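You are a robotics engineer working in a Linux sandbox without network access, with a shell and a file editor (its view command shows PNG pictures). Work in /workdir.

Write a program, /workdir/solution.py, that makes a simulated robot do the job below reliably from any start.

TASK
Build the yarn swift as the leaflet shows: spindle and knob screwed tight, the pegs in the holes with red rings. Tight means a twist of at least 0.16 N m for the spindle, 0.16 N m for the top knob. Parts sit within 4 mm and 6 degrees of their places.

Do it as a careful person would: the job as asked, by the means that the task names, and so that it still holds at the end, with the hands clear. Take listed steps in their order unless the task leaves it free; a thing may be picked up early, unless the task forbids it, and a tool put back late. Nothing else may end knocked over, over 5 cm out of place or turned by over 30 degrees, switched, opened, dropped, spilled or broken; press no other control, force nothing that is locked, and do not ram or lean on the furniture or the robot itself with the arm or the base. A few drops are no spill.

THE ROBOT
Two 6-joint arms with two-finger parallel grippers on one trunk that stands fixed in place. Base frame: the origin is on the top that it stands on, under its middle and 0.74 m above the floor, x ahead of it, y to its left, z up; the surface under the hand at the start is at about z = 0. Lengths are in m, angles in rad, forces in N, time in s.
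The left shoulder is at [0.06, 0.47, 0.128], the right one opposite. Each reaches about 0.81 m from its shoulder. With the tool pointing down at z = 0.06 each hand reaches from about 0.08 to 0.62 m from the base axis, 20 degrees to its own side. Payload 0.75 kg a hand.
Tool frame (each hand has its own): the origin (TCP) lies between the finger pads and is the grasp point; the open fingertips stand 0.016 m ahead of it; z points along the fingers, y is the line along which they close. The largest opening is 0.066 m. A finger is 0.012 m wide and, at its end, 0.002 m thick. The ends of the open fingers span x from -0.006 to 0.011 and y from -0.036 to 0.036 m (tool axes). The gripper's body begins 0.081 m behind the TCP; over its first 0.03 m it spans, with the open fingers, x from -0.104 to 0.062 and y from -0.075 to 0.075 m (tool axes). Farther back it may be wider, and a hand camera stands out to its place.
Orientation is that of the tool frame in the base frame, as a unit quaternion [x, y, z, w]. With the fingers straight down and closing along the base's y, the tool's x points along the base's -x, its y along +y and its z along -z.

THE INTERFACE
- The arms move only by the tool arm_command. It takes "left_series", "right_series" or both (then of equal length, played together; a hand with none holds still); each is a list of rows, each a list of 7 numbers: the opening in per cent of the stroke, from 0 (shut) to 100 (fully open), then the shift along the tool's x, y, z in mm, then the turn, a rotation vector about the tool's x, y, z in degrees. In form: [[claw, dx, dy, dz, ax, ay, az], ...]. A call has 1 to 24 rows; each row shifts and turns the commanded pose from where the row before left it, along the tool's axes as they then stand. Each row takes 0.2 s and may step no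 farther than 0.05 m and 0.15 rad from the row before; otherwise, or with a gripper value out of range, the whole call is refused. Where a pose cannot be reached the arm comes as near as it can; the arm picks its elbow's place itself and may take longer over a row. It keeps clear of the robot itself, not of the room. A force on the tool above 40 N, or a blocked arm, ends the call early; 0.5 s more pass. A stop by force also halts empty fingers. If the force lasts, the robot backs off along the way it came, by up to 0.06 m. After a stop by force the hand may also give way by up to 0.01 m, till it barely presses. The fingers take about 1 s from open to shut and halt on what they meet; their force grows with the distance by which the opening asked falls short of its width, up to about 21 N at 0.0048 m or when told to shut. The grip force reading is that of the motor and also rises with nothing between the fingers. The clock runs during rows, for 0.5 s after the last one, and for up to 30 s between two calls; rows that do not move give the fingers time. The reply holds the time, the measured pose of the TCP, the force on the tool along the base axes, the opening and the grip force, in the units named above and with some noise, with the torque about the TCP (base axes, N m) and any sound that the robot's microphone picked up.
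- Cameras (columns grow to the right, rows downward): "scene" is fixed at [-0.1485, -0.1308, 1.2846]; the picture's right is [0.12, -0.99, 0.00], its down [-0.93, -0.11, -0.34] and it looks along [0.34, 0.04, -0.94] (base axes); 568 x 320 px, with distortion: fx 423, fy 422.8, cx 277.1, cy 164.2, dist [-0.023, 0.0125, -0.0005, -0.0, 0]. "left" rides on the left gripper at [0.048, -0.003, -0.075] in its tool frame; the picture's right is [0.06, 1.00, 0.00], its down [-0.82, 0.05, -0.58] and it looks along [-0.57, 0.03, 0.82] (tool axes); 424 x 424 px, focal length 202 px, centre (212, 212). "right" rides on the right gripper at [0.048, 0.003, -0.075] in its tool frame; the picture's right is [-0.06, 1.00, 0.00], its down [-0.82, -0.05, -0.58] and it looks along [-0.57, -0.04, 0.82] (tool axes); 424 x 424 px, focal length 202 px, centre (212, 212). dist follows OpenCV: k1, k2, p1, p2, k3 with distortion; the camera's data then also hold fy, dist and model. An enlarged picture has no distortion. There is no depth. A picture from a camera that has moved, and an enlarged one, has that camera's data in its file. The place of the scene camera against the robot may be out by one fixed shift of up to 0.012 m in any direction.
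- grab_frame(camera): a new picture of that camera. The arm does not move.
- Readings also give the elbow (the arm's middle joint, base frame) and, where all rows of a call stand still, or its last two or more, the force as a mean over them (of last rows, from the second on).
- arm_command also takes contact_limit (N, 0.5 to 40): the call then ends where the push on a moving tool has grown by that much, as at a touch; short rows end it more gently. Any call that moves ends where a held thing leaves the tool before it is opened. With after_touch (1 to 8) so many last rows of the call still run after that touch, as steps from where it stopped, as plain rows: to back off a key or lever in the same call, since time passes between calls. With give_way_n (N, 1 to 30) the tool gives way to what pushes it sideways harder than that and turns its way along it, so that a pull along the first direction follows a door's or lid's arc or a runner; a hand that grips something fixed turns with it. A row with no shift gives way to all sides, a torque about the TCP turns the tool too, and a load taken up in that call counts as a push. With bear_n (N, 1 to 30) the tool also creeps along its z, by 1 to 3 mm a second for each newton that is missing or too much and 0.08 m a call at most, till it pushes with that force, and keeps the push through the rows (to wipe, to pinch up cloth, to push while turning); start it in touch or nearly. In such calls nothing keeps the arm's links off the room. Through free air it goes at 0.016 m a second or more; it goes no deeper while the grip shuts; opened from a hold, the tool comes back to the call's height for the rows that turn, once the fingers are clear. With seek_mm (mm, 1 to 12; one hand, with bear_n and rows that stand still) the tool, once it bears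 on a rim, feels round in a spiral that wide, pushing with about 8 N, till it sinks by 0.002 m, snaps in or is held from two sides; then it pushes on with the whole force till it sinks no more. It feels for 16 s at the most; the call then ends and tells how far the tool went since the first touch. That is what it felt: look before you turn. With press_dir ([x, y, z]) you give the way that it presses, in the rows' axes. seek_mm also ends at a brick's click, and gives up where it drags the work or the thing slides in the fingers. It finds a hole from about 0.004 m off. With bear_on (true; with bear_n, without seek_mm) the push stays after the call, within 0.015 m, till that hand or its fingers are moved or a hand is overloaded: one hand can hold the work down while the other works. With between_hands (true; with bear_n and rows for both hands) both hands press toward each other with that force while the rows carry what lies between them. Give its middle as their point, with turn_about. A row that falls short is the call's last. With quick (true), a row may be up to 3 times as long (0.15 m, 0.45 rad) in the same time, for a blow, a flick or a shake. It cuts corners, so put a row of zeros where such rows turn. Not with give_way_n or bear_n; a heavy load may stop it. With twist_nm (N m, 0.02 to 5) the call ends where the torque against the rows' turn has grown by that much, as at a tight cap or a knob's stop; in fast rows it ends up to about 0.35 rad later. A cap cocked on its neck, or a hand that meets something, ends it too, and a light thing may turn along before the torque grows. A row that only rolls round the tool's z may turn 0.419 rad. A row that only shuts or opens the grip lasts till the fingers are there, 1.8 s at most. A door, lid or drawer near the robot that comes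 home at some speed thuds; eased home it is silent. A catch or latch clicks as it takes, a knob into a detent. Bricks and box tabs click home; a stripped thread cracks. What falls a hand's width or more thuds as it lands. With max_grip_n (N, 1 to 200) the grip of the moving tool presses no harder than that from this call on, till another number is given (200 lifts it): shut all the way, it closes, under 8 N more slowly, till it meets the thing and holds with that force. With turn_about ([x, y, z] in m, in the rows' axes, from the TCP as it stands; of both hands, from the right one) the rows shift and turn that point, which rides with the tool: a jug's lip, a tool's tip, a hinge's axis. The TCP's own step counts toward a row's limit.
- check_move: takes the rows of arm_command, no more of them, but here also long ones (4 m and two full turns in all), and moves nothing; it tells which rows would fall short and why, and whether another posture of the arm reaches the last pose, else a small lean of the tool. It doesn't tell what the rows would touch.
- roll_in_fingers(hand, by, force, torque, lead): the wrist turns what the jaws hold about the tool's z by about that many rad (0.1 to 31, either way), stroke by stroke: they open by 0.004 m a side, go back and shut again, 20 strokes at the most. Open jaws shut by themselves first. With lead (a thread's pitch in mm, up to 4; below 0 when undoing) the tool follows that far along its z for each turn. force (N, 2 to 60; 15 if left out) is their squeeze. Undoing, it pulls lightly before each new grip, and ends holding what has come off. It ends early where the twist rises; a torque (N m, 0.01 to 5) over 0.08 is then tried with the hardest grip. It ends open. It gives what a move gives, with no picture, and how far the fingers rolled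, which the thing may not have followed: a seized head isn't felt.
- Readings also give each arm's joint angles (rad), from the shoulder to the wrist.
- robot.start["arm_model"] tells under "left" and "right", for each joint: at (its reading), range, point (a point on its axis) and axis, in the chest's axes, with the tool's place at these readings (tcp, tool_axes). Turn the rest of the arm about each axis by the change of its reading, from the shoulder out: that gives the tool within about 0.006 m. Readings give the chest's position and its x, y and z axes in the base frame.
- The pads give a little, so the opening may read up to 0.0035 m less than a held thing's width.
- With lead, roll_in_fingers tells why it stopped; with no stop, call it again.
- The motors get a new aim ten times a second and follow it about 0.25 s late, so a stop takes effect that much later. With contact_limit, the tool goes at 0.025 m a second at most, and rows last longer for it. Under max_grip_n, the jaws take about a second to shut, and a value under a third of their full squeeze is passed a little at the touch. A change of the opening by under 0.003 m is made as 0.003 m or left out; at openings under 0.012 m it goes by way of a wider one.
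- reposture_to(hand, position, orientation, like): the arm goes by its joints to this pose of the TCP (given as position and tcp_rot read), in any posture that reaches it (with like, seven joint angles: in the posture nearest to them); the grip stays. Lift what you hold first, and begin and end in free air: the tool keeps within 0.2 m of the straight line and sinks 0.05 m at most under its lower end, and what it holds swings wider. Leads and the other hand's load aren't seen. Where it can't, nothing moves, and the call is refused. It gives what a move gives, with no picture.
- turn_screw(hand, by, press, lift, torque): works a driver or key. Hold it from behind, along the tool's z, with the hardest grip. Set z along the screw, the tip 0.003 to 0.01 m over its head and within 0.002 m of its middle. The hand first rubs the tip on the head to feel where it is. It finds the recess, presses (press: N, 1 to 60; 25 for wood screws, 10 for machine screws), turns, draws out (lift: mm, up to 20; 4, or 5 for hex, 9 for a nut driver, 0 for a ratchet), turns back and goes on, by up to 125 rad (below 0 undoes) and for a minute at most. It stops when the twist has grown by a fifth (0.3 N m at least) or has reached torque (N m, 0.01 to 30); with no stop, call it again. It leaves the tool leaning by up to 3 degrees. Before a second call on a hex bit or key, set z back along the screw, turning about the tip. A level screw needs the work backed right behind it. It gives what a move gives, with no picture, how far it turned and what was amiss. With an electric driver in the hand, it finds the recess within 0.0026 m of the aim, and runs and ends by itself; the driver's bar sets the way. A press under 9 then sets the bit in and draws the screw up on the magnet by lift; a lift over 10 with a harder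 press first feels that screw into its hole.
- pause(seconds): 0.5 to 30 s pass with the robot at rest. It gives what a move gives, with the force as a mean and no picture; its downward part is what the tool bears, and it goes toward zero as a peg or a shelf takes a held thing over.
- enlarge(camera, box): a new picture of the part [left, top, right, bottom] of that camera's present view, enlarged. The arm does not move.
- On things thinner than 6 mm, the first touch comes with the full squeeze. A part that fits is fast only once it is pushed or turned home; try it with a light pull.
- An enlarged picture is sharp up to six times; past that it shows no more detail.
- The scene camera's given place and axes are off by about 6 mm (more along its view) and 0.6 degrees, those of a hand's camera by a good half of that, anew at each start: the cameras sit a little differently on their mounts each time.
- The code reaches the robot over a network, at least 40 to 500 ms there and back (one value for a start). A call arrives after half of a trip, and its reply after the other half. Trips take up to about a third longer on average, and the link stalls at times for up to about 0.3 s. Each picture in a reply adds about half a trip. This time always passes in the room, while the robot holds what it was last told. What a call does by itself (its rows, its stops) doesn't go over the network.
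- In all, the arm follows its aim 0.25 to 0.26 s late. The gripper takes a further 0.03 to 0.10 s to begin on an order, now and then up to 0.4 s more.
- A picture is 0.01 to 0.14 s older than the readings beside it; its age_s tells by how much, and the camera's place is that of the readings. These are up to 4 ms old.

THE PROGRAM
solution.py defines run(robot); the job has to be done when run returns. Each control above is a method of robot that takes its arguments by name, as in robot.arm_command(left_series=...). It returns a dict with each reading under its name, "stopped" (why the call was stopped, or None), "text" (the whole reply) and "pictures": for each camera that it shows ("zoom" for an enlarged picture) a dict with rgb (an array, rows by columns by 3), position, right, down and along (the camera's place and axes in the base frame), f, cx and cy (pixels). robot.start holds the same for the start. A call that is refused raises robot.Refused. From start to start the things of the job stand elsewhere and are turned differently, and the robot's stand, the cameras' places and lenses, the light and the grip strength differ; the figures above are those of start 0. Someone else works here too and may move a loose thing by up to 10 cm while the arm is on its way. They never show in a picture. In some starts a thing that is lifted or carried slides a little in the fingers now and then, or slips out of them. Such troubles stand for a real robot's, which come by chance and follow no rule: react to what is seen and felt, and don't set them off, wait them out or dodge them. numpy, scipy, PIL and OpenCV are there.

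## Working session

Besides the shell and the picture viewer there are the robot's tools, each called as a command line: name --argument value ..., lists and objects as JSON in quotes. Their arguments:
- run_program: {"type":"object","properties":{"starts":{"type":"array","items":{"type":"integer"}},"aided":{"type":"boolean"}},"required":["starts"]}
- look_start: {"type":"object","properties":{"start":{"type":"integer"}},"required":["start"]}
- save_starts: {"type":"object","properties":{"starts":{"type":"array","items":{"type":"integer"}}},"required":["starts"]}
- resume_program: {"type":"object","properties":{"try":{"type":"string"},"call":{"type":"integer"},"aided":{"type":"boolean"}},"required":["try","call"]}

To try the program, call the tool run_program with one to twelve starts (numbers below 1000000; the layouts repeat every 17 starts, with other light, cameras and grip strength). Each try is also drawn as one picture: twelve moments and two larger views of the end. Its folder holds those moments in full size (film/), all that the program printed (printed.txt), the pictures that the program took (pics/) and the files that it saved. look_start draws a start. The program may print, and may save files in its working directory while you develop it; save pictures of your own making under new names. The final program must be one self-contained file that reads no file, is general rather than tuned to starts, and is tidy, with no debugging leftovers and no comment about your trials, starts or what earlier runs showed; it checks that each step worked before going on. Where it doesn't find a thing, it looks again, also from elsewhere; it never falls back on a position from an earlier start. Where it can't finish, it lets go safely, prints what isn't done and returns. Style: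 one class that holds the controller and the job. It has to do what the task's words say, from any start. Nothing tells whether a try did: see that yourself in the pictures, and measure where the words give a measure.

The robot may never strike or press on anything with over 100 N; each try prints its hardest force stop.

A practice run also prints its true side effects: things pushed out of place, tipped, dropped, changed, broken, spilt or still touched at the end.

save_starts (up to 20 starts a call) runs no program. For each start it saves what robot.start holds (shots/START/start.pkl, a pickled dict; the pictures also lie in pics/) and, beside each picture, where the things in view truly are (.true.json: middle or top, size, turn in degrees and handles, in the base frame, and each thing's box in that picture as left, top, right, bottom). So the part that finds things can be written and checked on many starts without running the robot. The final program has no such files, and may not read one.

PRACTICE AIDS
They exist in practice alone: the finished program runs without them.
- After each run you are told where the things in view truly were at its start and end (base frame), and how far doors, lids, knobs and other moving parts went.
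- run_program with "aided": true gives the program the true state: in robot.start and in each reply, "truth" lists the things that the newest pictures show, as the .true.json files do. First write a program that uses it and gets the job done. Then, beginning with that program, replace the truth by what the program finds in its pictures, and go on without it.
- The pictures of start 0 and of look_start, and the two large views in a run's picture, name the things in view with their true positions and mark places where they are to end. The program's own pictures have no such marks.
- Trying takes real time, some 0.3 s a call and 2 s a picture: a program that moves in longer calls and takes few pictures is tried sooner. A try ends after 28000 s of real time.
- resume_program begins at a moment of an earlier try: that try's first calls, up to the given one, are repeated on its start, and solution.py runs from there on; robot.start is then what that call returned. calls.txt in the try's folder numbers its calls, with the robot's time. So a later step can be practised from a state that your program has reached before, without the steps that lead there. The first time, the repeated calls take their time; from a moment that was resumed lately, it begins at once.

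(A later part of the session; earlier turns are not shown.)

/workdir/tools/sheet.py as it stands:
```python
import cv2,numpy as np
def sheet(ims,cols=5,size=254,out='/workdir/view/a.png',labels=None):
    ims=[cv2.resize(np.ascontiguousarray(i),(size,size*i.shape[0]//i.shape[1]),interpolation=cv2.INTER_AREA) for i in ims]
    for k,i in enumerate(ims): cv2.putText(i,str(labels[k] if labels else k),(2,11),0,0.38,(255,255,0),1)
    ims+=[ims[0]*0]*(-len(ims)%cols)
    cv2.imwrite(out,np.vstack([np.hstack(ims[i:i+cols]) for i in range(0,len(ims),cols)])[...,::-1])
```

```bash
cd /workdir; cat > tools/log.sh <<'EOF'
#!/bin/bash
# log.sh RUN FROMCALL TOCALL [extra exclude regex]
awk -v a=$2 -v b=$3 '$1+0>=a && $1+0<=b' /workdir/runs/*$1/out.txt | grep -Ev "${4:-  land|  inch|  circle|stop right|stop left}" | sed -E 's/([0-9]\.[0-9]{2})[0-9]+/\1/g; s/ +/ /g; s/\[ /[/g; s/stopped in row ([0-9]+) \((right|left) hand\): the torque grew by the am[a-z]*/TQ\1/' | cut -c1-170
EOF
chmod +x tools/log.sh; tools/log.sh 029_start51 461 900 "  land|  circle|stop right|stop left|reached|gap " | grep -v "detect \(peg\|rack\)" | head -120
```

```text
461 900 stroke None 2.59 0.07 [236.3 -174.21 103.69] [0.5, 2.5, 1.3] 28.09
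461 900 height 1.88
465 906 regrip 0.61 [-0.13 -0.46 0.12]
470 920 stroke None 2.59 0.09 [236.24 -173.43 103.79] [-0.5, 0.3, -0.9] 27.2
470 920 height 0.79
474 926 regrip 0.61 [0.15 -0.5 0.02]
479 942 stroke None 2.6 0.08 [236.46 -175.71 103.21] [0.1, -0.8, -4.4] 28.9
479 942 height -0.08
483 948 regrip 0.61 [-0.08 -0.59 -0.18]
488 962 stroke None 2.61 0.09 [235.72 -177.61 102.85] [-0.2, 0.3, -6.1] 27.2
488 962 height -1.12
492 968 regrip 0.11 [1.24 0.68 -0.01]
492 968 TROUBLE the knob has left its place
495 972 ===== tightening the knob real 1571 cpu 84
502 978 detect foot 0.09 [234.6 -179.3 18.6 30.3 0.5]
502 978 search foot
506 985 detect foot 0.11 [261.3 -149.1 16.8 -0.1 1. ]
567 1077 detect foot 0.42 [254.8 -142. 17.5 3.5 2.2]
574 1093 detect foot 0.27 [255. -141.8 17. 4.9 1.1]
574 1093 search foot
580 1104 detect foot 0.31 [254.4 -141.8 16.1 -8.4 0.3]
640 1197 detect foot 0.42 [254.9 -141.8 17.3 2.1 2.2]
647 1214 detect foot 0.26 [254.3 -141.5 17.4 1.5 0.7]
647 1214 search foot
653 1225 detect foot 0.3 [253.9 -141.7 17.5 -0.2 3.2]
713 1318 detect foot 0.42 [254.9 -141.9 17.1 -7.4 2.6]
720 1334 detect foot 0.27 [254.5 -141.6 17.3 -6.1 0.2]
720 1334 TROUBLE the foot could not be measured
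720 1334 ===== tightening the knob real 2045 cpu 113
720 1334 search foot
726 1345 detect foot 0.32 [254.7 -142.1 16.3 -8.4 0.4]
786 1438 detect foot 0.41 [254.9 -141.9 17.2 -3.7 2.4]
793 1453 detect foot 0.26 [254.6 -141.5 17.5 -2.2 0.2]
793 1453 search foot
799 1464 detect foot 0.31 [254.1 -141.7 15.8 -3.7 0.7]
859 1557 detect foot 0.41 [254.9 -142. 17.1 -2. 2.5]
866 1574 detect foot 0.27 [254.5 -141.6 17.5 -3. 0.1]
866 1574 search foot
872 1585 detect foot 0.29 [253.8 -141.7 15.4 -2.7 0.6]
872 1585 TROUBLE the foot is nowhere to be seen
872 1585 ===== tightening the knob real 2414 cpu 132
```

```bash
cd /workdir; tools/log.sh 029_start51 215 262 "  land|stop right|reached|gap "; grep -E "^(479|488|489|490|491|492) " runs/029_start51/replies.txt | cut -c1-400; cat /tmp/v.py; ls runs/029_start51 runs/029_start51/p | head -80 | tr '\n' ' '
```

```text
216 465 stroke TQ13 -0.99 -0.2 [231. -162.32 59.15] [0.0, 0.6, -1.0] 28.7
217 466 inch 0.25 7.4 58.99
218 467 inch 0.27 1.6 59.08
219 468 inch 0.15 -2.9 59.08
220 468 inch 0.13 -2.4 59.07
221 469 inch 0.13 -3.4 59.08
223 479 stroke None 2.6 0.06 [232.09 -163.56 59.12] [0.3, 0.8, -4.3] 28.5
223 479 height 0.14
227 484 regrip 0.61 [-0.18 -0.02 -0.3 ]
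231 491 stroke TQ5 -2.06 -0.27 [233.3 -165.55 57.72] [-1.2, 0.6, 0.8] 27.90
232 492 inch 0.22 6.3 57.53
233 493 inch 0.26 4.1 57.61
234 494 inch 0.1 -5.0 57.75
235 494 inch 0.07 -5.2 57.84
236 495 inch 0.05 -3.1 57.93
238 505 stroke None 2.57 0.2 [233.57 -166.67 57.74] [2.8, 0.9, -1.9] 27.90
239 506 inch 0.27 3.1 57.62
240 507 inch 0.24 -1.2 57.62
241 508 inch 0.23 -2.3 57.48
242 509 inch 0.32 1.4 57.48
243 510 inch 0.24 -1.2 57.46
244 510 inch 0.24 -1.3 57.64
244 510 height 0.04
248 516 regrip 0.61 [-0.52 -1.89 -0.35]
252 521 stroke TQ2 -2.59 -0.1 [234.83 -166.34 58.76] [-0.4, 0.4, -2.4] 28.7
253 522 inch 0.24 7.7 58.39
254 523 inch 0.07 9.2 58.43
255 524 inch 0.17 -1.2 58.53
256 525 inch 0.15 -2.7 58.62
258 535 stroke None 2.56 0.18 [236.29 -167.16 58.87] [2.3, 2.2, -2.6] 27.90
259 536 inch 0.34 1.8 58.66
260 537 inch 0.28 -1.2 58.64
260 537 height 0.33
479 arm_command 942.2 ('right', [0.2359, -0.1649, 0.1045], [0.1, -0.8, -4.4], [0.17, -0.26, 0.08], 0.0289) []
488 arm_command 961.9 ('right', [0.2352, -0.1668, 0.1041], [-0.2, 0.3, -6.1], [0.14, -0.02, 0.09], 0.0272) []
489 arm_command 962.7 ('right', [0.2343, -0.1685, 0.1044], [-1.0, -0.9, -6.9], [0.27, -0.22, 0.01], 0.0272) []
490 arm_command 963.9 ('right', [0.2348, -0.1686, 0.1045], [-1.4, 1.8, -7.0], [-0.02, -0.17, -0.01], 0.0452) []
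491 arm_command 967.7 ('right', [0.2368, -0.1701, 0.106], [0.0, 0.1, -1.3], [0.02, 0.01, 0.01], 0.0452) []
492 enlarge None ['2.10 times; it has an f, cx and cy of its own']
from dev.ds import *
a=sys.argv; show(a[1],[int(x) for x in a[2].split(',')],over=int(a[3]) if len(a)>3 else 1,cols=int(a[4]) if len(a)>4 else 3,size=int(a[5]) if len(a)>5 else 400)
runs/029_start51: calls.txt ck0.pkl ck119.pkl ck150.pkl ck263.pkl ck302.pkl ck353.pkl ck390.pkl ck435.pkl ck495.pkl ck62.pkl ck720.pkl ck872.pkl film film.png out.txt p pics printed.txt replies.txt solution.py swift_used.py  runs/029_start51/p: 100.pkl 125.pkl 130.pkl 131.pkl 132.pkl 153.pkl 155.pkl 159.pkl 170.pkl 178.pkl 186.pkl 194.pkl 203.pkl 212.pkl 227.pkl 248.pkl 266.pkl 268.pkl 271.pkl 273.pkl 276.pkl 281.pkl 283.pkl 284.pkl 285.pkl 306.pkl 308.pkl 310.pkl 311.pkl 313.pkl 314.pkl 316.pkl 317.pkl 319.pkl 320.pkl 322.pkl 323.pkl 325.pkl 326.pkl 329.pkl 335.pkl 337.pkl 338.pkl 339.pkl 356.pkl 357.pkl 359.pkl 360.pkl 362.pkl 363.pkl 365.pkl 366.pkl 369.pkl 376.pkl 378.pkl 
```

View /workdir/runs/029_start51/film.png

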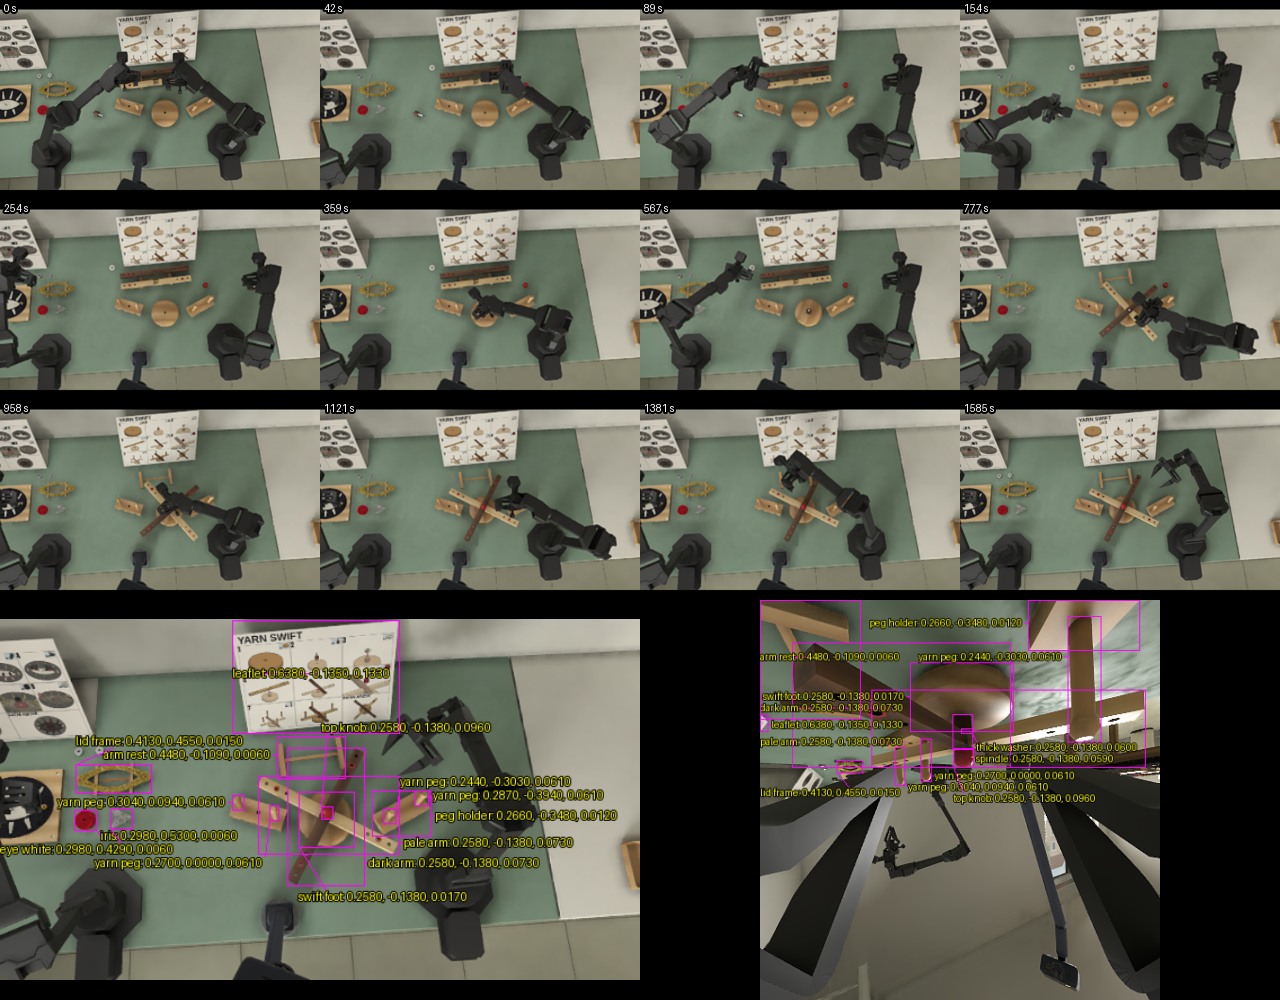

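```bash
cd /workdir; ls runs/029_start51/p | sort -n | awk -F. '$1>480 && $1<580' | tr '\n' ' '; tools/py /tmp/v.py 029_start51 483,492,499,502,571,574 1; grep -n "def show" -A22 dev/ds.py
```

```text
483.pkl 492.pkl 498.pkl 499.pkl 501.pkl 502.pkl 504.pkl 506.pkl 509.pkl 511.pkl 513.pkl 515.pkl 517.pkl 519.pkl 521.pkl 523.pkl 525.pkl 527.pkl 529.pkl 531.pkl 533.pkl 535.pkl 537.pkl 541.pkl 543.pkl 545.pkl 547.pkl 549.pkl 551.pkl 553.pkl 555.pkl 557.pkl 559.pkl 561.pkl 563.pkl 565.pkl 567.pkl 570.pkl 571.pkl 573.pkl 574.pkl 576.pkl 578.pkl 39:def show(run,ns,over=True,cols=4,size=300,scale=2):
40-    ims=[]
41-    for n in ns:
42-        p=pic(run,n); ims.append(draw(p,[(SHAPES[k],T) for k,T in p.things] if over else [],scale))
43-    sheet(ims,cols,size,labels=ns)
```

View /workdir/view/a.png

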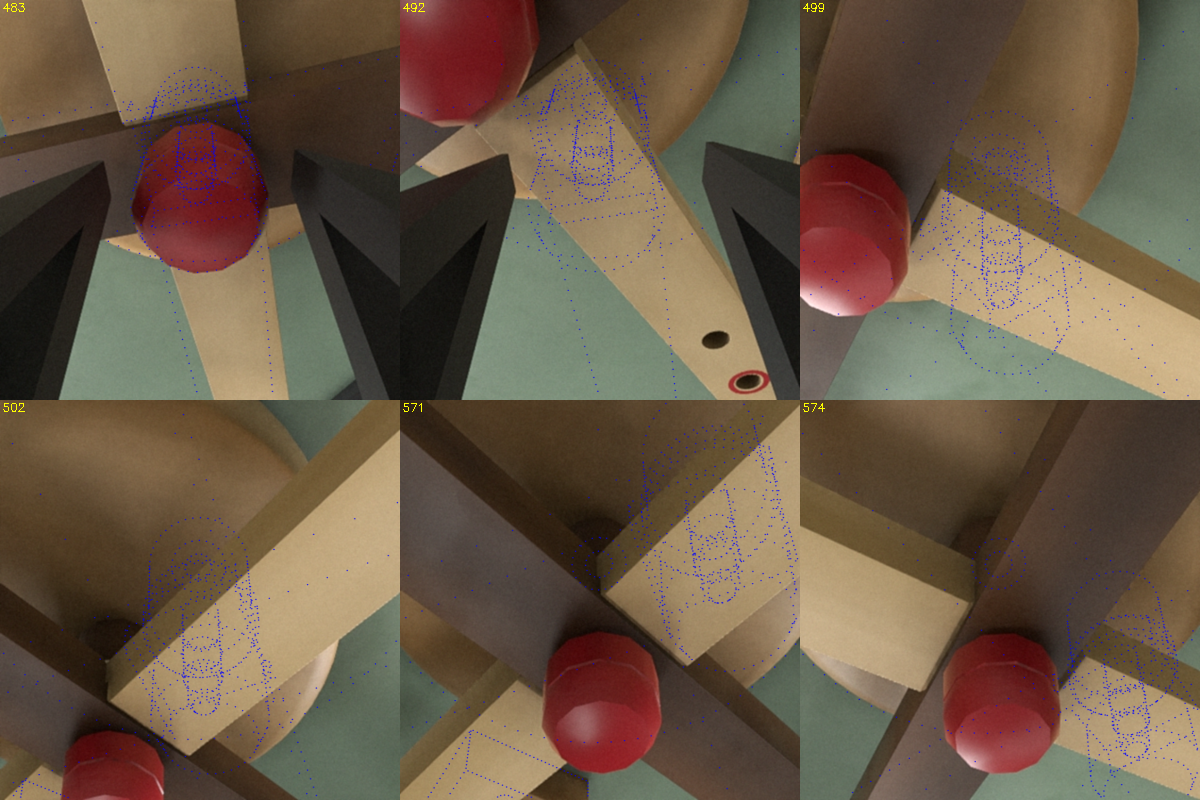

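```bash
cd /workdir; grep -n "=====\|TROUBLE" runs/029_start5[2-6]/out.txt | cut -c10-150; echo; tools/log.sh 029_start52 385 900 "  land|  circle|stop right|stop left|reached|gap " | tail -60
```

```text
start52/out.txt:1:0 0 ===== finding the parts real 0 cpu 0
start52/out.txt:16:62 93 ===== putting on the spindle real 199 cpu 31
start52/out.txt:42:116 233 ===== tightening the spindle real 394 cpu 38
start52/out.txt:85:187 386 ===== putting on the washer real 665 cpu 39
start52/out.txt:104:225 441 ===== putting on the pale arm real 752 cpu 42
start52/out.txt:128:280 545 ===== putting on the dark arm real 905 cpu 73
start52/out.txt:145:319 602 ===== putting on the knob real 975 cpu 79
start52/out.txt:170:372 699 ===== tightening the knob real 1108 cpu 86
start52/out.txt:186:402 763 TROUBLE the knob has left its place
start52/out.txt:187:405 767 ===== tightening the knob real 1256 cpu 88
start52/out.txt:213:452 866 TROUBLE the knob has left its place
start52/out.txt:214:455 870 ===== tightening the knob real 1463 cpu 91
start52/out.txt:225:475 908 TROUBLE the knob has left its place
start52/out.txt:226:478 911 ===== tightening the knob real 1543 cpu 93
start52/out.txt:230:489 924 TROUBLE the knob is out of reach
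start52/out.txt:231:489 924 ===== tightening the knob real 1561 cpu 96
start53/out.txt:1:0 0 ===== finding the parts real 0 cpu 0
start53/out.txt:16:62 100 ===== putting on the spindle real 191 cpu 24
start53/out.txt:42:113 231 ===== tightening the spindle real 361 cpu 31
start53/out.txt:85:184 400 ===== putting on the washer real 644 cpu 33
start53/out.txt:115:257 543 ===== putting on the pale arm real 847 cpu 42
start53/out.txt:145:312 652 TROUBLE the pale arm does not go into its place
start53/out.txt:146:315 656 ===== putting on the pale arm real 980 cpu 59
start53/out.txt:147:315 656 TROUBLE the left arm can't get to its goal
start53/out.txt:148:315 656 ===== putting on the pale arm real 980 cpu 59
start53/out.txt:149:315 656 TROUBLE the left arm can't get to its goal
start53/out.txt:150:315 656 ===== putting on the pale arm real 980 cpu 60
start53/out.txt:151:315 656 TROUBLE the left arm can't get to its goal
start53/out.txt:152:315 656 ===== putting on the pale arm real 980 cpu 60
start54/out.txt:1:0 0 ===== finding the parts real 0 cpu 0
start54/out.txt:16:62 123 ===== putting on the spindle real 180 cpu 24
start54/out.txt:43:116 282 ===== tightening the spindle real 397 cpu 31
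start54/out.txt:99:201 502 TROUBLE the spindle slipped out of the right hand
start54/out.txt:100:203 506 ===== tightening the spindle real 746 cpu 33
start54/out.txt:113:223 547 ===== putting on the washer real 799 cpu 34
start54/out.txt:131:260 624 ===== putting on the pale arm real 884 cpu 36
start54/out.txt:152:312 731 ===== putting on the dark arm real 989 cpu 50
start54/out.txt:171:352 810 ===== putting on the knob real 1090 cpu 55
start54/out.txt:192:390 893 ===== tightening the knob real 1238 cpu 60
start54/out.txt:236:466 1082 ===== setting a peg in the pale arm real 1560 cpu 63
start54/out.txt:281:543 1216 TROUBLE the swift is no longer where it was
start54/out.txt:282:543 1216 ===== setting a peg in the pale arm real 1752 cpu 73
start54/out.txt:316:604 1338 TROUBLE the swift is no longer where it was
start54/out.txt:317:604 1338 ===== setting a peg in the pale arm real 1951 cpu 80
start54/out.txt:322:616 1370 TROUBLE no red ring is seen at an end of the pale arm
start54/out.txt:323:616 1370 ===== setting a peg in the pale arm real 2006 cpu 84
start55/out.txt:1:0 0 ===== finding the parts real 0 cpu 0
start55/out.txt:16:62 104 ===== putting on the spindle real 192 cpu 20
start55/out.txt:44:116 238 ===== tightening the spindle real 381 cpu 26
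start55/out.txt:96:200 432 ===== putting on the washer real 711 cpu 28
start55/out.txt:107:219 471 TROUBLE the left fingers met something
start55/out.txt:108:221 474 ===== putting on the washer real 767 cpu 31
start55/out.txt:118:242 515 TROUBLE the left fingers missed the washer
start55/out.txt:119:245 519 ===== putting on the washer real 829 cpu 34
start55/out.txt:131:266 561 TROUBLE the left fingers missed the washer
start55/out.txt:132:269 565 ===== putting on the washer real 879 cpu 37
start55/out.txt:170:441 890 ===== putting on the pale arm real 1253 cpu 60
start55/out.txt:192:498 1004 ===== putting on the dark arm real 1419 cpu 85
start55/out.txt:207:539 1075 ===== putting on the knob real 1525 cpu 91
start55/out.txt:227:577 1147 ===== tightening the knob real 1636 cpu 95
start55/out.txt:243:606 1217 TROUBLE the knob has left its place
start55/out.txt:244:608 1220 ===== tightening the knob real 1753 cpu 98
start56/out.txt:1:0 0 ===== finding the parts real 0 cpu 0
start56/out.txt:16:62 109 ===== putting on the spindle real 169 cpu 18
start56/out.txt:45:117 250 ===== tightening the spindle real 361 cpu 25
start56/out.txt:109:209 452 ===== putting on the washer real 684 cpu 26
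start56/out.txt:126:250 521 ===== putting on the pale arm real 786 cpu 30
start56/out.txt:151:308 634 ===== putting on the dark arm real 923 cpu 49
start56/out.txt:167:347 696 ===== putting on the knob real 991 cpu 54
start56/out.txt:173:360 727 TROUBLE the right arm was stopped on its way: out of reach
start56/out.txt:174:360 727 ===== putting on the knob real 1023 cpu 57
start56/out.txt:202:422 847 ===== tightening the knob real 1234 cpu 66
start56/out.txt:246:495 1019 ===== setting a peg in the pale arm real 1540 cpu 69
start56/out.txt:253:510 1042 TROUBLE no red ring is seen at an end of the pale arm
start56/out.txt:254:510 1042 ===== setting a peg in the pale arm real 1567 cpu 71
start56/out.txt:273:545 1103 ===== setting a peg in the pale arm real 1645 cpu 77
start56/out.txt:277:556 1119 TROUBLE the peg is not in its place
start56/out.txt:278:556 1119 ===== setting a peg in the pale arm real 1666 cpu 79
start56/out.txt:285:570 1140 TROUBLE no red ring is seen at an end of the pale arm
start56/out.txt:286:570 1140 ===== setting a peg in the pale arm real 1692 cpu 81

389 737 stroke None 2.59 0.08 [269.55 -165.72 106.74] [1.1, 0.9, 2.6] 28.9
389 737 height 3.89
393 743 regrip 0.58 [0.44 -0.48 0.06]
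398 758 stroke None 2.59 0.11 [269.74 -163.82 107.04] [0.1, 1.2, -2.0] 27.4
398 758 height 2.91
402 763 regrip 0.15 [-0.6 1.48 -0. ]
402 763 TROUBLE the knob has left its place
405 767 ===== tightening the knob real 1256 cpu 88
412 774 detect foot 0.36 [276.6 -179.9 17.5 43.1 1. ]
412 774 swift 0.19 0.56 12.6
415 781 last look knob 0.61 [-0.26 0.07 0.93 0.55 -0.38 -0.21]
421 802 stroke None 2.59 0.08 [277.38 -180.72 105.23] [0.0, 1.8, 0.0] 27.4
421 802 height 1.83
425 807 regrip 0.62 [-0.08 -1.16 0.01]
430 820 stroke None 2.6 0.11 [277.12 -180.67 104.74] [0.9, 0.4, -0.6] 28.9
430 820 height 1.01
434 826 regrip 0.61 [0.18 -0.83 -0.11]
439 841 stroke None 2.59 0.07 [276.71 -181.06 105.35] [0.1, 1.4, 0.1] 28.09
439 841 height 0.12
443 847 regrip 0.6 [0.32 -0.97 -0.19]
448 861 stroke None 2.6 0.08 [275.51 -181.95 103.14] [0.3, 0.6, -0.3] 27.4
448 861 height -0.78
452 866 regrip 0.15 [0.03 -0.88 -0.02]
452 866 TROUBLE the knob has left its place
455 870 ===== tightening the knob real 1463 cpu 91
462 876 detect foot 0.44 [282.2 -198.1 17.6 49.6 1. ]
462 876 swift 0.15 0.57 12.5
465 883 last look knob 0.62 [1.84 0.98 1.19 0.41 -0.83 2.5 ]
471 903 stroke None 2.58 0.07 [282.41 -196.06 102.49] [0.2, 2.7, -0.7] 27.0
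471 903 height -2.03
475 908 regrip 0.2 [0. -1.34 0.02]
475 908 TROUBLE the knob has left its place
478 911 ===== tightening the knob real 1543 cpu 93
485 918 detect foot 0.45 [274.1 -206.3 9.8 63. 2.4]
485 918 swift 0.19 0.22 4.7
489 924 check knob 0.27 [3.89 1.25 2.77] 1.7
489 924 TROUBLE the knob is out of reach
489 924 ===== tightening the knob real 1561 cpu 96
```

```bash
cd /workdir; tools/py /tmp/v.py 029_start52 393,402,443,452,465,475 0; grep -E "^(39[6-9]|40[0-2]|44[7-9]|45[0-2]|47[0-5]) " runs/029_start52/replies.txt | cut -c1-200
```

```text
396 arm_command 747.4 ('right', [0.2717, -0.1661, 0.1066], [1.7, 2.4, 6.7], [-0.22, -0.02, -0.05], 0.0274) []
397 arm_command 754.0 ('right', [0.2687, -0.1674, 0.1059], [-0.2, -0.8, -1.7], [-0.03, -0.06, 0.08], 0.0274) []
398 arm_command 757.9 ('right', [0.2703, -0.1651, 0.1056], [0.1, 1.2, -2.0], [-0.01, -0.32, 0.11], 0.0274) []
399 arm_command 758.7 ('right', [0.2702, -0.1652, 0.1055], [0.5, 1.2, -4.0], [0.1, -0.29, -0.01], 0.0274) []
400 arm_command 759.8 ('right', [0.272, -0.1671, 0.1054], [1.4, 0.6, -3.7], [0.02, -0.11, -0.04], 0.0452) []
401 arm_command 763.4 ('right', [0.2719, -0.1689, 0.1061], [-0.7, -2.5, -1.6], [0.07, 0.01, -0.06], 0.0456) []
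402 enlarge None ['2.14 times; it has an f, cx and cy of its own']
447 arm_command 857.2 ('right', [0.2763, -0.1837, 0.1022], [1.6, 0.5, -1.8], [0.2, -0.03, 0.08], 0.0274) []
448 arm_command 861.0 ('right', [0.2761, -0.1833, 0.1018], [0.3, 0.6, -0.3], [-0.02, 0.03, 0.08], 0.0274) []
449 arm_command 861.7 ('right', [0.2759, -0.1842, 0.1018], [0.4, 2.5, -5.7], [0.05, -0.23, 0.0], 0.0274) []
450 arm_command 862.7 ('right', [0.2748, -0.1864, 0.1017], [0.2, 0.7, -5.2], [-0.07, -0.09, 0.02], 0.0456) []
451 arm_command 866.3 ('right', [0.2758, -0.1871, 0.1025], [-0.3, -0.3, -1.9], [0.02, -0.07, -0.03], 0.0456) []
452 enlarge None ['2.12 times; it has an f, cx and cy of its own']
470 arm_command 898.5 ('right', [0.282, -0.1982, 0.1019], [-1.5, -0.2, 2.2], [0.23, -0.08, 0.07], 0.0274) []
471 arm_command 902.7 ('right', [0.2829, -0.1975, 0.1011], [0.2, 2.7, -0.7], [0.02, -0.48, 0.07], 0.027) []
472 arm_command 903.4 ('right', [0.2828, -0.1975, 0.1011], [0.3, 2.8, -2.6], [0.12, -0.19, -0.04], 0.0274) []
473 arm_command 904.4 ('right', [0.2842, -0.1987, 0.1011], [1.3, 1.2, -2.1], [0.01, -0.08, -0.08], 0.0448) []
474 arm_command 908.0 ('right', [0.2818, -0.1978, 0.1013], [0.5, 1.2, 0.2], [-0.02, 0.02, -0.06], 0.0452) []
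475 enlarge None ['2.12 times; it has an f, cx and cy of its own']
```

View /workdir/view/a.png

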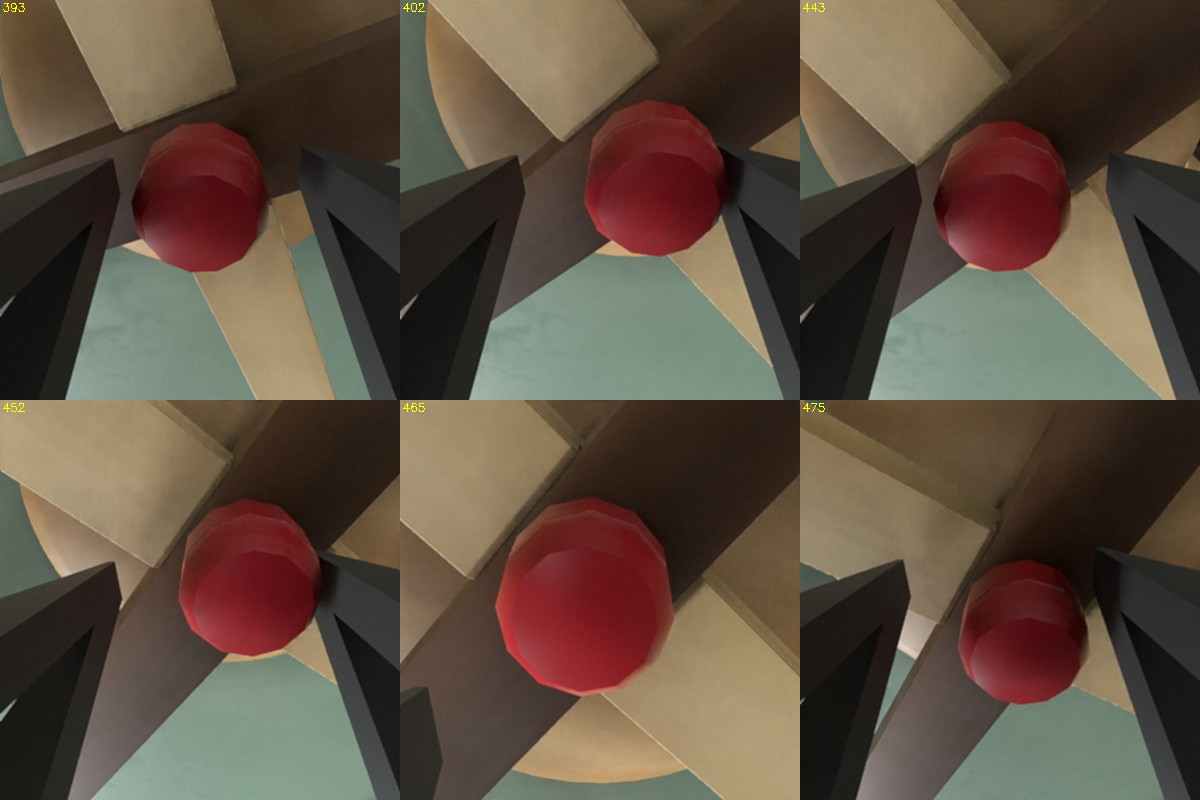

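```bash
cd /workdir; tools/log.sh 029_start55 577 900 "  land|  circle|stop right|stop left|reached|gap "; grep -E "^(60[0-8]) " runs/029_start55/replies.txt | cut -c1-200;  tools/log.sh 029_start54 165 223 "  land|  circle|stop right|stop left"; grep -E "^(19[5-9]|20[0-3]) " runs/029_start54/replies.txt | cut -c1-300; ls runs/029_start54/p | sort -n | awk -F. '$1>180 && $1<215' | tr '\n' ' '; ls runs/029_start55/p | sort -n | tail -4
```

```text
577 1147 ===== tightening the knob real 1636 cpu 95
584 1154 detect foot 0.71 [192.5 -161.4 16.8 122.4 0.3]
584 1154 swift 0.6 0.49 -2.4
588 1168 last look knob 0.69 [-0.37 -0.15 1.81 0.54 0.39 0.05]
594 1188 stroke None 2.61 0.07 [192.91 -160.52 106.02] [-1.2, -1.5, 1.7] 28.09
594 1188 height 2.73
598 1194 regrip 0.35 [2.13 -0.98 -0.07]
602 1211 stroke None 2.6 0.1 [194.1 -166.81 105.89] [-5.1, -8.9, 7.5] 28.7
602 1211 height 1.37
606 1217 regrip 0.17 [0.32 -0.47 -0.01]
606 1217 TROUBLE the knob has left its place
608 1220 ===== tightening the knob real 1753 cpu 98
600 arm_command 1198.2 ('right', [0.1937, -0.1677, 0.1079], [-0.3, -0.5, 2.8], [0.07, -0.16, -0.08], 0.0287) []
601 arm_command 1207.0 ('right', [0.1967, -0.1688, 0.107], [4.8, 0.6, 1.5], [-0.14, -0.27, 0.07], 0.0287) []
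602 arm_command 1211.1 ('right', [0.1909, -0.1711, 0.1066], [-5.1, -8.9, 7.5], [-0.01, -0.01, 0.1], 0.0287) []
603 arm_command 1212.0 ('right', [0.1909, -0.1711, 0.1066], [-1.9, -1.6, -1.9], [0.14, -0.04, -0.09], 0.0287) []
604 arm_command 1213.1 ('right', [0.1915, -0.1713, 0.1066], [-0.4, -1.3, 0.0], [0.08, -0.01, 0.01], 0.0446) []
605 arm_command 1216.8 ('right', [0.1906, -0.1721, 0.1078], [-0.7, -0.7, -0.1], [-0.02, -0.02, -0.03], 0.0446) []
606 enlarge None ['2.26 times; it has an f, cx and cy of its own']
607 arm_command 1218.1 ('right', [0.191, -0.1735, 0.1078], [-0.2, -1.8, -0.6], [0.09, 0.0, -0.03], 0.0446) []
608 arm_command 1220.0 ('right', [0.1908, -0.1726, 0.168], [0.5, 0.5, -1.2], [0.01, -0.02, 0.01], 0.0446) []
165 422 stroke None 2.6 0.09 [195.75 -83.98 56.26] [-1.4, -1.6, -0.6] 27.90
165 422 height -0.69
169 428 regrip 0.65 [-0.18 0.06 0.12]
171 433 reached [1.13 -1.24 -0.47]
172 434 gap spindle 28.0
174 447 stroke None 2.6 0.07 [195.31 -86.48 55.99] [-1.0, -3.2, -0.4] 27.90
174 447 height -1.62
178 453 regrip 0.63 [-0.44 0.8 0.12]
180 457 reached [1.2 -0.42 0.32]
181 459 gap spindle 27.90
182 463 stroke TQ10 -1.44 -0.21 [197.28 -89.09 55.26] [0.2, -0.7, -0.4] 28.0
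183 465 inch 0.21 1.4 55.22
184 466 inch 0.12 -2.1 55.41
185 467 inch 0.07 -6.6 56.82
186 468 inch 0.05 -5.8 57.22
188 476 stroke None 2.59 0.01 [197.05 -84.47 57.48] [0.5, 1.9, -4.4] 28.0
188 476 height 0.31
192 483 regrip 0.51 [1.01 0.85 -0.11]
194 487 reached [4.02 -4.15 0.28]
195 489 gap spindle 27.3
196 490 stroke TQ3 -2.58 -0.28 [202.04 -81.77 57.86] [-0.6, -0.1, -0.7] 27.2
197 492 inch 0.18 1.1 58.20
198 493 inch 0.05 -6.2 58.08
199 494 inch 0.08 -3.7 58.15
200 495 inch 0.09 -4.0 58.09
201 502 TROUBLE the spindle slipped out of the right hand
203 506 ===== tightening the spindle real 746 cpu 33
208 515 detect foot 0.6 [199.4 -67.1 15.2 -3.1 0.5]
208 515 swift 0.61 0.61 0.0
212 527 last look spindle 0.59 [0.24 0.02 -0.22 -0.1 0.22 0.09]
216 537 reached [0.59 -0.04 0.74]
217 538 gap spindle 28.0
218 540 stroke TQ3 -2.6 -0.12 [200.28 -67.05 55.32] [-1.1, 0.0, -0.4] 28.0
219 541 inch 0.33 11.6 55.17
220 542 inch 0.3 5.8 55.26
220 542 height 0.26
223 547 ===== putting on the washer real 799 cpu 34
195 arm_command 489.0 ('right', [0.2038, -0.0745, 0.0609], [0.9, 0.0, 3.8], [-0.15, -0.09, -0.09], 0.0273) []
196 arm_command 490.4 ('right', [0.2031, -0.0759, 0.0607], [-0.6, -0.1, -0.7], [-0.12, -0.05, -0.28], 0.0272) ['stopped in row 3 (right hand): the torque grew by the amount asked; the commanded pose is now the measured one']
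197 arm_command 491.5 ('right', [0.2043, -0.075, 0.0611], [-3.0, -2.9, 1.1], [-0.21, 0.04, 0.18], 0.0272) []
198 arm_command 492.7 ('right', [0.2053, -0.0751, 0.061], [-0.4, 0.0, -6.2], [0.07, -0.03, 0.05], 0.0269) []
199 arm_command 493.9 ('right', [0.206, -0.0747, 0.0611], [-0.4, 1.1, -3.7], [-0.07, 0.01, 0.08], 0.0268) []
200 arm_command 495.1 ('right', [0.2057, -0.0758, 0.061], [-0.5, 1.0, -4.0], [0.06, -0.02, 0.09], 0.0268) []
201 arm_command 502.2 ('right', [0.1972, -0.0823, 0.0609], [-0.2, -0.9, -1.8], [-0.01, -0.01, 0.05], 0.0) ['stopped in row 18 (right hand): the held thing left the tool; the commanded pose is now the measured one']
202 arm_command 503.4 ('right', [0.1971, -0.0824, 0.0623], [-0.2, -2.8, -1.7], [0.03, -0.01, -0.04], 0.0) []
203 arm_command 505.6 ('right', [0.1986, -0.0793, 0.1294], [0.5, 0.0, -1.9], [0.02, -0.02, 0.0], 0.0) []
192.pkl 206.pkl 208.pkl 212.pkl 584.pkl
588.pkl
598.pkl
606.pkl
```

```bash
cd /workdir; tools/log.sh 029_start53 184 316 "  land|reached|gap " | head -60; ls runs/029_start53/p | sort -n | tail -7 | tr '\n' ' '; head -c 600 runs/029_start53/calls.txt; tail -n 8 runs/029_start53/calls.txt | cut -c1-250
```

```text
184 400 ===== putting on the washer real 644 cpu 33
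189 407 detect foot 0.73 [220.7 -195.3 18.1 -1.2 0.3]
189 407 swift 0.31 0.55 0.0
193 418 detect washer 0.69 [441. 31.1 6. 0.3 0.4]
200 434 detect pale arm 0.7 [412.1 -28.3 16.7 84.5 28.6]
200 434 relay pale arm [0.18 0.06 0. ] left left
205 451 last look pale arm 0.72 [2.28 0.29 1.99 -0.03 1.3 0. ]
211 461 in hand pale arm 0.7 [-0.85 0.04 1.7 -0.03 0.21 0.04]
224 485 detect washer 0.8 [440.9 31.2 6.1 0.3 0.1]
224 485 way washer right right 2.8
229 500 last look washer 0.85 [-0.39 -0.19 0.06 0.12 0.02 -0.01]
238 516 in hand washer 0.71 [-0.43 -0.06 0.41 -0.09 -0.15 0.04]
242 520 in hand washer 0.72 [-0.36 -0.08 0.43 -0.17 -0.21 0.08]
242 520 sight 0.7 [-0.04 3.28 0.36] [0.14 -0.14 -0. ]
254 539 lower -0.57 2.5 [0.93 1.32] [-6.5, -9.5, 21.6]
257 543 ===== putting on the pale arm real 847 cpu 42
262 550 detect foot 0.75 [221.1 -194.9 18.4 -1.6 0.2]
262 550 swift 0.62 0.67 0.0
268 559 detect dark arm 0.74 [502.7 -118.1 22.7 86.9 0.8]
275 574 detect pale arm 0.66 [179.4 55.8 9.6 59.8 0.3]
275 574 cross (np.float64(3.77), np.float64(1.60))
281 592 detect pale arm 0.63 [179.2 55.7 9.5 59.8 0.4]
281 592 way pale arm left left 1.7
285 602 last look pale arm 0.69 [1.38 0.15 2.2 -0.34 0.46 -0.05]
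291 612 in hand pale arm 0.69 [0.45 0.04 1.21 -0.16 0.28 -0. ]
295 617 in hand pale arm 0.58 [0.04 -0.07 1.66 -0.12 0.29 0.16]
295 617 sight 0.62 [-0.74 1.52 -1.26] [0.08 -0.15 0. ]
304 634 lower 18.01 2.5 [-1.06 -1.66] [-0.9, 4.2, 6.7]
305 637 circle [1.6 -0.87 18. ] [0.9, -3.6, 2.1]
306 638 wiggle 0.8 18.14 [1.77 -1.49] [-0.2, 3.4, 6.0]
307 642 circle [1.68 -0.57 17.96] [1.6, -3.5, 2.4]
308 643 wiggle 1.5 18.01 [1.82 -1.03] [-0.3, 0.8, 5.0]
309 646 circle [1.72 -0.58 17.59] [0.8, -3.6, 2.6]
310 647 wiggle 2.2 17.47 [1.76 -1.25] [0.9, -0.1, 5.0]
311 651 circle [1.61 -1.35 17.4 ] [1.0, -5.9, 1.3]
312 652 wiggle 3 17.39 [1.67 -1.5 ] [-0.4, 0.4, 6.0]
312 652 TROUBLE the pale arm does not go into its place
315 656 ===== putting on the pale arm real 980 cpu 59
315 656 TROUBLE the left arm can't get to its goal
315 656 ===== putting on the pale arm real 980 cpu 59
315 656 TROUBLE the left arm can't get to its goal
315 656 ===== putting on the pale arm real 980 cpu 60
315 656 TROUBLE the left arm can't get to its goal
315 656 ===== putting on the pale arm real 980 cpu 60
280.pkl 281.pkl 285.pkl 291.pkl 293.pkl 294.pkl 295.pkl 1 0.8 s reposture_to
2 6.4 s arm_command
3 7.2 s reposture_to
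4 10.5 s arm_command
5 10.7 s grab_frame
6 13.6 s arm_command
7 13.8 s grab_frame
8 16.1 s arm_command
9 16.3 s grab_frame
10 18.4 s arm_command
11 18.6 s grab_frame
12 21.2 s arm_command
13 21.3 s grab_frame
14 24.9 s arm_command
15 25.0 s grab_frame
16 30.4 s arm_command
17 30.6 s grab_frame
18 33.3 s arm_command
19 33.5 s grab_frame
20 36.5 s arm_command
21 36.6 s grab_frame
22 40.0 s arm_command
23 40.2 s grab_frame
24 42.9 s arm_command
25 43.1 s grab_frame
26 45.4 s arm_command
27 45.5 s grab_frame
28 48.7 s arm_command
29 48.308 642.7 s arm_command
309 646.2 s arm_command
310 647.2 s arm_command
311 650.7 s arm_command
312 651.7 s arm_command
313 652.6 s arm_command
314 654.0 s arm_command
315 655.5 s arm_command
```

```bash
cd /workdir; for s in 51 52 53 54 55 56; do echo == $s; tools/log.sh 029_start$s 0 900 | grep -E "===== put|rim|lower|wiggle|first stroke" | sed -E 's/^[0-9]+ [0-9]+ //; s/real.*//; s/===== putting on the//; s/\[[-0-9., ]*, ([-0-9.]+)\]/f\1/' | tr '\n' ';' | sed 's/; \([a-z]\)/\n\1/g' ; echo; done
```

```text
== 51
 spindle ;rim 8.71 [7.88 -6.4 ];lower 8.16 7.41 [0.14 0.74] f12.8;wiggle 0.8 8.21 [1.22 0.09] f11.1;wiggle 1.5 7.75 [2.09 0.93] f11.0;wiggle 2.2 7.96 [1.96 2.31] f9.4;wiggle 3 7.88 [2.63 2.47] f11.2
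spindle ;rim 10.66 [6.41 -5.61];lower 10.40 9.36 [1.19 0.04] f10.5;wiggle 0.8 7.81 [0.66 0.91] f15.6;first stroke 1.01
washer ;lower 27.63 2.5 [1.05 -1.34] f5.0;wiggle 0.8 1.76 [0.54 -1.77] f6.0
pale arm ;lower -2.01 2.5 [0.76 1. ] f9.7
dark arm ;lower -0.41 2.5 [0.22 1.2 ] f9.3
knob ;rim 8.23 [7.26 -6.37];lower 5.86 6.93 [0.35 0.24] f15.1;first stroke 1.31;
== 52
 spindle ;rim 7.88 [4.57 -7.44];lower 5.51 6.58 [-0.54 0.28] f13.8;first stroke 1.17
washer ;lower 26.01 2.5 [0.17 0.16] f8.0;wiggle 0.8 0.26 [0.04 0.43] f13.4
pale arm ;lower 15.51 2.5 [0.09 0.18] f0.3;wiggle 0.8 -1.98 [0.36 0.03] f8.7
dark arm ;lower -0.01 2.5 [0.16 1.59] f10.2
knob ;rim 8.67 [4.59 -6.06];lower 6.28 7.37 [0.6 0.13] f12.2;first stroke 1.02;
== 53
 spindle ;rim 9.65 [4.72 -8.35];lower 7.44 8.35 [0.52 -0.14] f17.6;first stroke 1.32
washer ;lower -0.57 2.5 [0.93 1.32] f21.6
pale arm ;lower 18.01 2.5 [-1.06 -1.66] f6.7;wiggle 0.8 18.14 [1.77 -1.49] f6.0;wiggle 1.5 18.01 [1.82 -1.03] f5.0;wiggle 2.2 17.47 [1.76 -1.25] f5.0;wiggle 3 17.39 [1.67 -1.5 ] f6.0
pale arm 
pale arm 
pale arm 
pale arm ;
== 54
 spindle ;rim 9.46 [5.08 -5.68];lower 7.06 8.16 [0.61 -0.53] f15.0;first stroke 1.50
washer ;lower 2.92 2.5 [0.16 -0.06] f1.8;wiggle 0.8 -0.13 [0.09 0.16] f4.2
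pale arm ;lower 0.02 2.5 [0.52 -0.17] f7.1
dark arm ;lower 8.60 2.5 [-0.16 0.68] f6.3;wiggle 0.8 -0.90 [-0.26 0.45] f11.0
knob ;rim 8.00 [7.52 -6.14];lower 6.12 6.70 [0.31 -0.47] f13.9;first stroke 1.02;
== 55
 spindle ;rim 10.23 [4.56 -3.92];lower 7.44 8.93 [1.46 0.96] f13.7;first stroke 1.08
washer 
washer 
washer 
washer ;lower 0.21 2.5 [0.82 1.43] f11.3
pale arm ;lower 16.26 2.5 [0.57 0.05] f6.9;wiggle 0.8 -2.70 [1.68 0.83] f14.8
dark arm ;lower -0.05 2.5 [0.99 -0.21] f7.9
knob ;rim 7.59 [6.38 -5.23];lower 5.33 6.29 [1.21 1.03] f15.0;first stroke 1.20;
== 56
 spindle ;rim 9.90 [3.61 -7.88];lower 9.79 8.60 [0.5 0.25] f12.2;wiggle 0.8 7.79 [0.39 -0.54] f15.7;first stroke 1.12
washer ;lower -0.39 2.5 [0.2 -1.12] f10.1
pale arm ;lower 17.55 2.5 [1.03 0.38] f8.2;wiggle 0.8 17.19 [0.8 0.18] f7.5;wiggle 1.5 15.55 [1.42 0.7 ] f7.4;wiggle 2.2 -1.80 [0.39 0.89] f8.6
dark arm ;lower -1.14 2.5 [0.77 1.69] f9.0
knob 
knob ;rim 7.62 [4.1 -7.61];lower 4.90 6.32 [0.8 0.15] f12.5;first stroke 0.96;
```

```bash
cd /workdir; tools/log.sh 029_start54 466 700 "  land|reached|gap " | head -70; tools/log.sh 029_start56 347 361; tools/log.sh 029_start56 495 600 "  land|reached|gap "
```

```text
466 1082 ===== setting a peg in the pale arm real 1560 cpu 63
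473 1092 detect foot 0.6 [197.4 -77.5 14.7 45.1 0.5]
473 1092 swift 0.6 0.46 -6.2
475 1097 rings pale arm -1 0.77 [0.15 1.03 0.15]
479 1106 detect peg 0.59 [223.4 -219.1 59.3 92.2 0.4]
479 1106 way peg right right 0.9
482 1112 last look peg 0.66 [-0.15 0.02 -0.04 0.01 -0.28 -0.18]
489 1127 in hand peg 0.67 [1.68 0.36 -1.06 1.4 -1.78 -0.75]
493 1133 in hand peg 0.66 [0.76 0.3 0.35 1.49 -1.47 -0.8 ]
493 1133 sight 0.84 [0.98 5.72 1.59] [0.1 0.23 -0.9 ]
500 1150 peg 0.82 [0.03 0.56 -6.71] [-0.94 -0.54 14.41]
505 1155 in hand peg 0.64 [0.77 0.31 0.35 1.54 -1.16 -0.84]
505 1155 sight 0.83 [2.83 3.27 1.73] [0.1 0.24 0.32]
511 1170 peg 0.82 [-0.38 0.36 -8.51] [0.31 0.93 16.04]
516 1174 in hand peg 0.64 [0.58 0.29 0.64 1.52 -1.03 -0.83]
516 1174 sight 0.83 [4.37 0.95 1.51] [0.06 0.27 1.47]
520 1184 peg 0.8 [0.22 0.34 -6.43] [-0.34 -0.86 14.97]
525 1188 in hand peg 0.64 [0.54 0.28 0.71 1.53 -0.81 -0.84]
525 1188 sight 0.82 [6.11 -1. 1.58] [0. 0.27 2.6 ]
529 1198 peg 0.82 [-0.08 0.44 -7.96] [-0.62 0.44 15.95]
534 1202 in hand peg 0.63 [0.43 0.28 0.8 1.53 -0.59 -0.84]
534 1202 sight 0.83 [6.39 -1.77 1.3 ] [0.03 0.28 2.82]
538 1211 peg 0.82 [0.13 0.11 -5.15] [-0.81 0.22 14.66]
543 1216 in hand peg 0.64 [0.47 0.32 0.5 1.66 0.51 -0.94]
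543 1216 sight 0.15 [1.93 2.91 0.64] [-0.14 -0.02 -0.72]
543 1216 TROUBLE the swift is no longer where it was
543 1216 ===== setting a peg in the pale arm real 1752 cpu 73
552 1238 detect foot 0.61 [198.4 -80.1 18.4 37.3 1.2]
552 1238 swift 0.48 0.41 3.9
555 1248 rings pale arm -1 0.82 [0.2 0.98 0.2 ]
555 1248 way peg right right 0.4
561 1264 in hand peg 0.69 [1.16 0.42 -0.47 1.51 0.15 -0.84]
561 1264 sight 0.83 [-3.16 1.7 -3.65] [0.18 0.23 -0.06]
566 1276 peg 0.83 [-0.58 0.45 -7.64] [-0.83 -0.22 14.83]
571 1280 in hand peg 0.66 [0.95 0.38 -0.25 1.58 0.53 -0.89]
571 1280 sight 0.83 [-1.82 0.24 -3.72] [0.19 0.24 0.65]
577 1295 peg 0.82 [-0.17 0.45 -7.13] [-0.75 -0.24 15.16]
582 1300 in hand peg 0.68 [1.06 0.4 -0.42 1.56 0.54 -0.88]
582 1300 sight 0.82 [-0.48 -1.28 -3.82] [0.24 0.28 1.42]
589 1317 peg 0.81 [-0.52 0.98 -8.9 ] [1.3 -0.56 16.44]
594 1321 in hand peg 0.64 [1.04 0.4 -0.37 1.52 0.56 -0.86]
594 1321 sight 0.77 [2.23 -4.1 -3.9 ] [0.22 0.31 3.07]
599 1334 peg 0.83 [-0.46 0.47 -6.84] [-0.71 0.19 15.46]
604 1338 in hand peg 0.65 [0.94 0.37 -0.22 1.49 0.65 -0.84]
604 1338 sight 0.23 [0.73 -2.94 -2.86] [0.01 0.05 -3.13]
604 1338 TROUBLE the swift is no longer where it was
604 1338 ===== setting a peg in the pale arm real 1951 cpu 80
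612 1359 detect foot 0.57 [198.2 -80.5 17.1 49.9 2.1]
612 1359 swift 0.26 0.53 7.8
614 1367 rings pale arm -1 0.17 [0.2 0.2 0.19]
616 1370 rings pale arm -1 0.18 [0.2 0.2 0.19]
616 1370 TROUBLE no red ring is seen at an end of the pale arm
616 1370 ===== setting a peg in the pale arm real 2006 cpu 84
347 696 ===== putting on the knob real 991 cpu 54
354 705 detect foot 0.74 [271.7 -163.1 17.4 39.6 0.5]
354 705 swift 0.75 0.76 -0.2
358 720 detect knob 0.63 [180.9 -525.4 11. -10.5 1. ]
358 720 way knob right right 2.3
360 727 TROUBLE the right arm was stopped on its way: out of reach
360 727 ===== putting on the knob real 1023 cpu 57
495 1019 ===== setting a peg in the pale arm real 1540 cpu 69
502 1028 detect foot 0.61 [269.9 -169.5 17.4 37.9 0.9]
502 1028 swift 0.35 0.62 -6.3
504 1032 rings pale arm -1 0.15 [0.18 0.18 0.17]
510 1042 rings pale arm -1 0.14 [0.18 0.18 0.17]
510 1042 rings pale arm -1 0.17 [0.17 0.17 0.16]
510 1042 rings pale arm -1 0.16 [0.17 0.17 0.16]
510 1042 TROUBLE no red ring is seen at an end of the pale arm
510 1042 ===== setting a peg in the pale arm real 1567 cpu 71
516 1050 detect foot 0.71 [270.3 -169.7 16.4 36.9 0.5]
516 1050 swift 0.6 0.59 3.0
518 1055 rings pale arm -1 0.79 [0.17 0.95 0.16]
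522 1066 detect peg 0.57 [302.1 -338.3 61.8 75.4 0.7]
522 1066 way peg right right 0.2
525 1072 last look peg 0.77 [-0.1 -1.07 1.28 -0.89 0.07 0.02]
531 1082 in hand peg 0.75 [-0.64 -0.23 -5.2 -0.07 -0.46 0. ]
535 1085 in hand peg 0.74 [-0.66 -0.19 -5.11 -0.08 -0.46 0. ]
535 1085 sight 0.75 [-1.12 -1.66 0.28] [0.14 -0.11 0.17]
540 1096 peg 0.72 [0.34 -0.48 -1.81] [0.01 0.14 10. ]
542 1098 peg 0.74 [0.55 -0.55 -3.59] [0.01 0.26 0.46]
545 1103 ===== setting a peg in the pale arm real 1645 cpu 77
552 1110 detect foot 0.7 [270.7 -169.8 17.3 35.5 0.3]
552 1110 swift 0.64 0.05 -3.5
556 1119 check peg 0.07 [1.52 -0.11 1.53] 0.3
556 1119 TROUBLE the peg is not in its place
556 1119 ===== setting a peg in the pale arm real 1666 cpu 79
562 1126 detect foot 0.7 [270. -169.4 17.3 38. 0.7]
562 1126 swift 0.62 0.61 5.9
564 1130 rings pale arm -1 0.67 [0.18 0.27 0.18]
570 1140 rings pale arm -1 0.68 [0.18 0.28 0.18]
570 1140 rings pale arm -1 0.76 [0.17 0.27 0.16]
570 1140 rings pale arm -1 0.6 [0.23 0.23 0.18]
570 1140 TROUBLE no red ring is seen at an end of the pale arm
570 1140 ===== setting a peg in the pale arm real 1692 cpu 81
```

```bash
cd /workdir; tools/py /tmp/v.py 029_start54 491,492,493,500,511,520 1 3 480
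```

```text
(no output)
```

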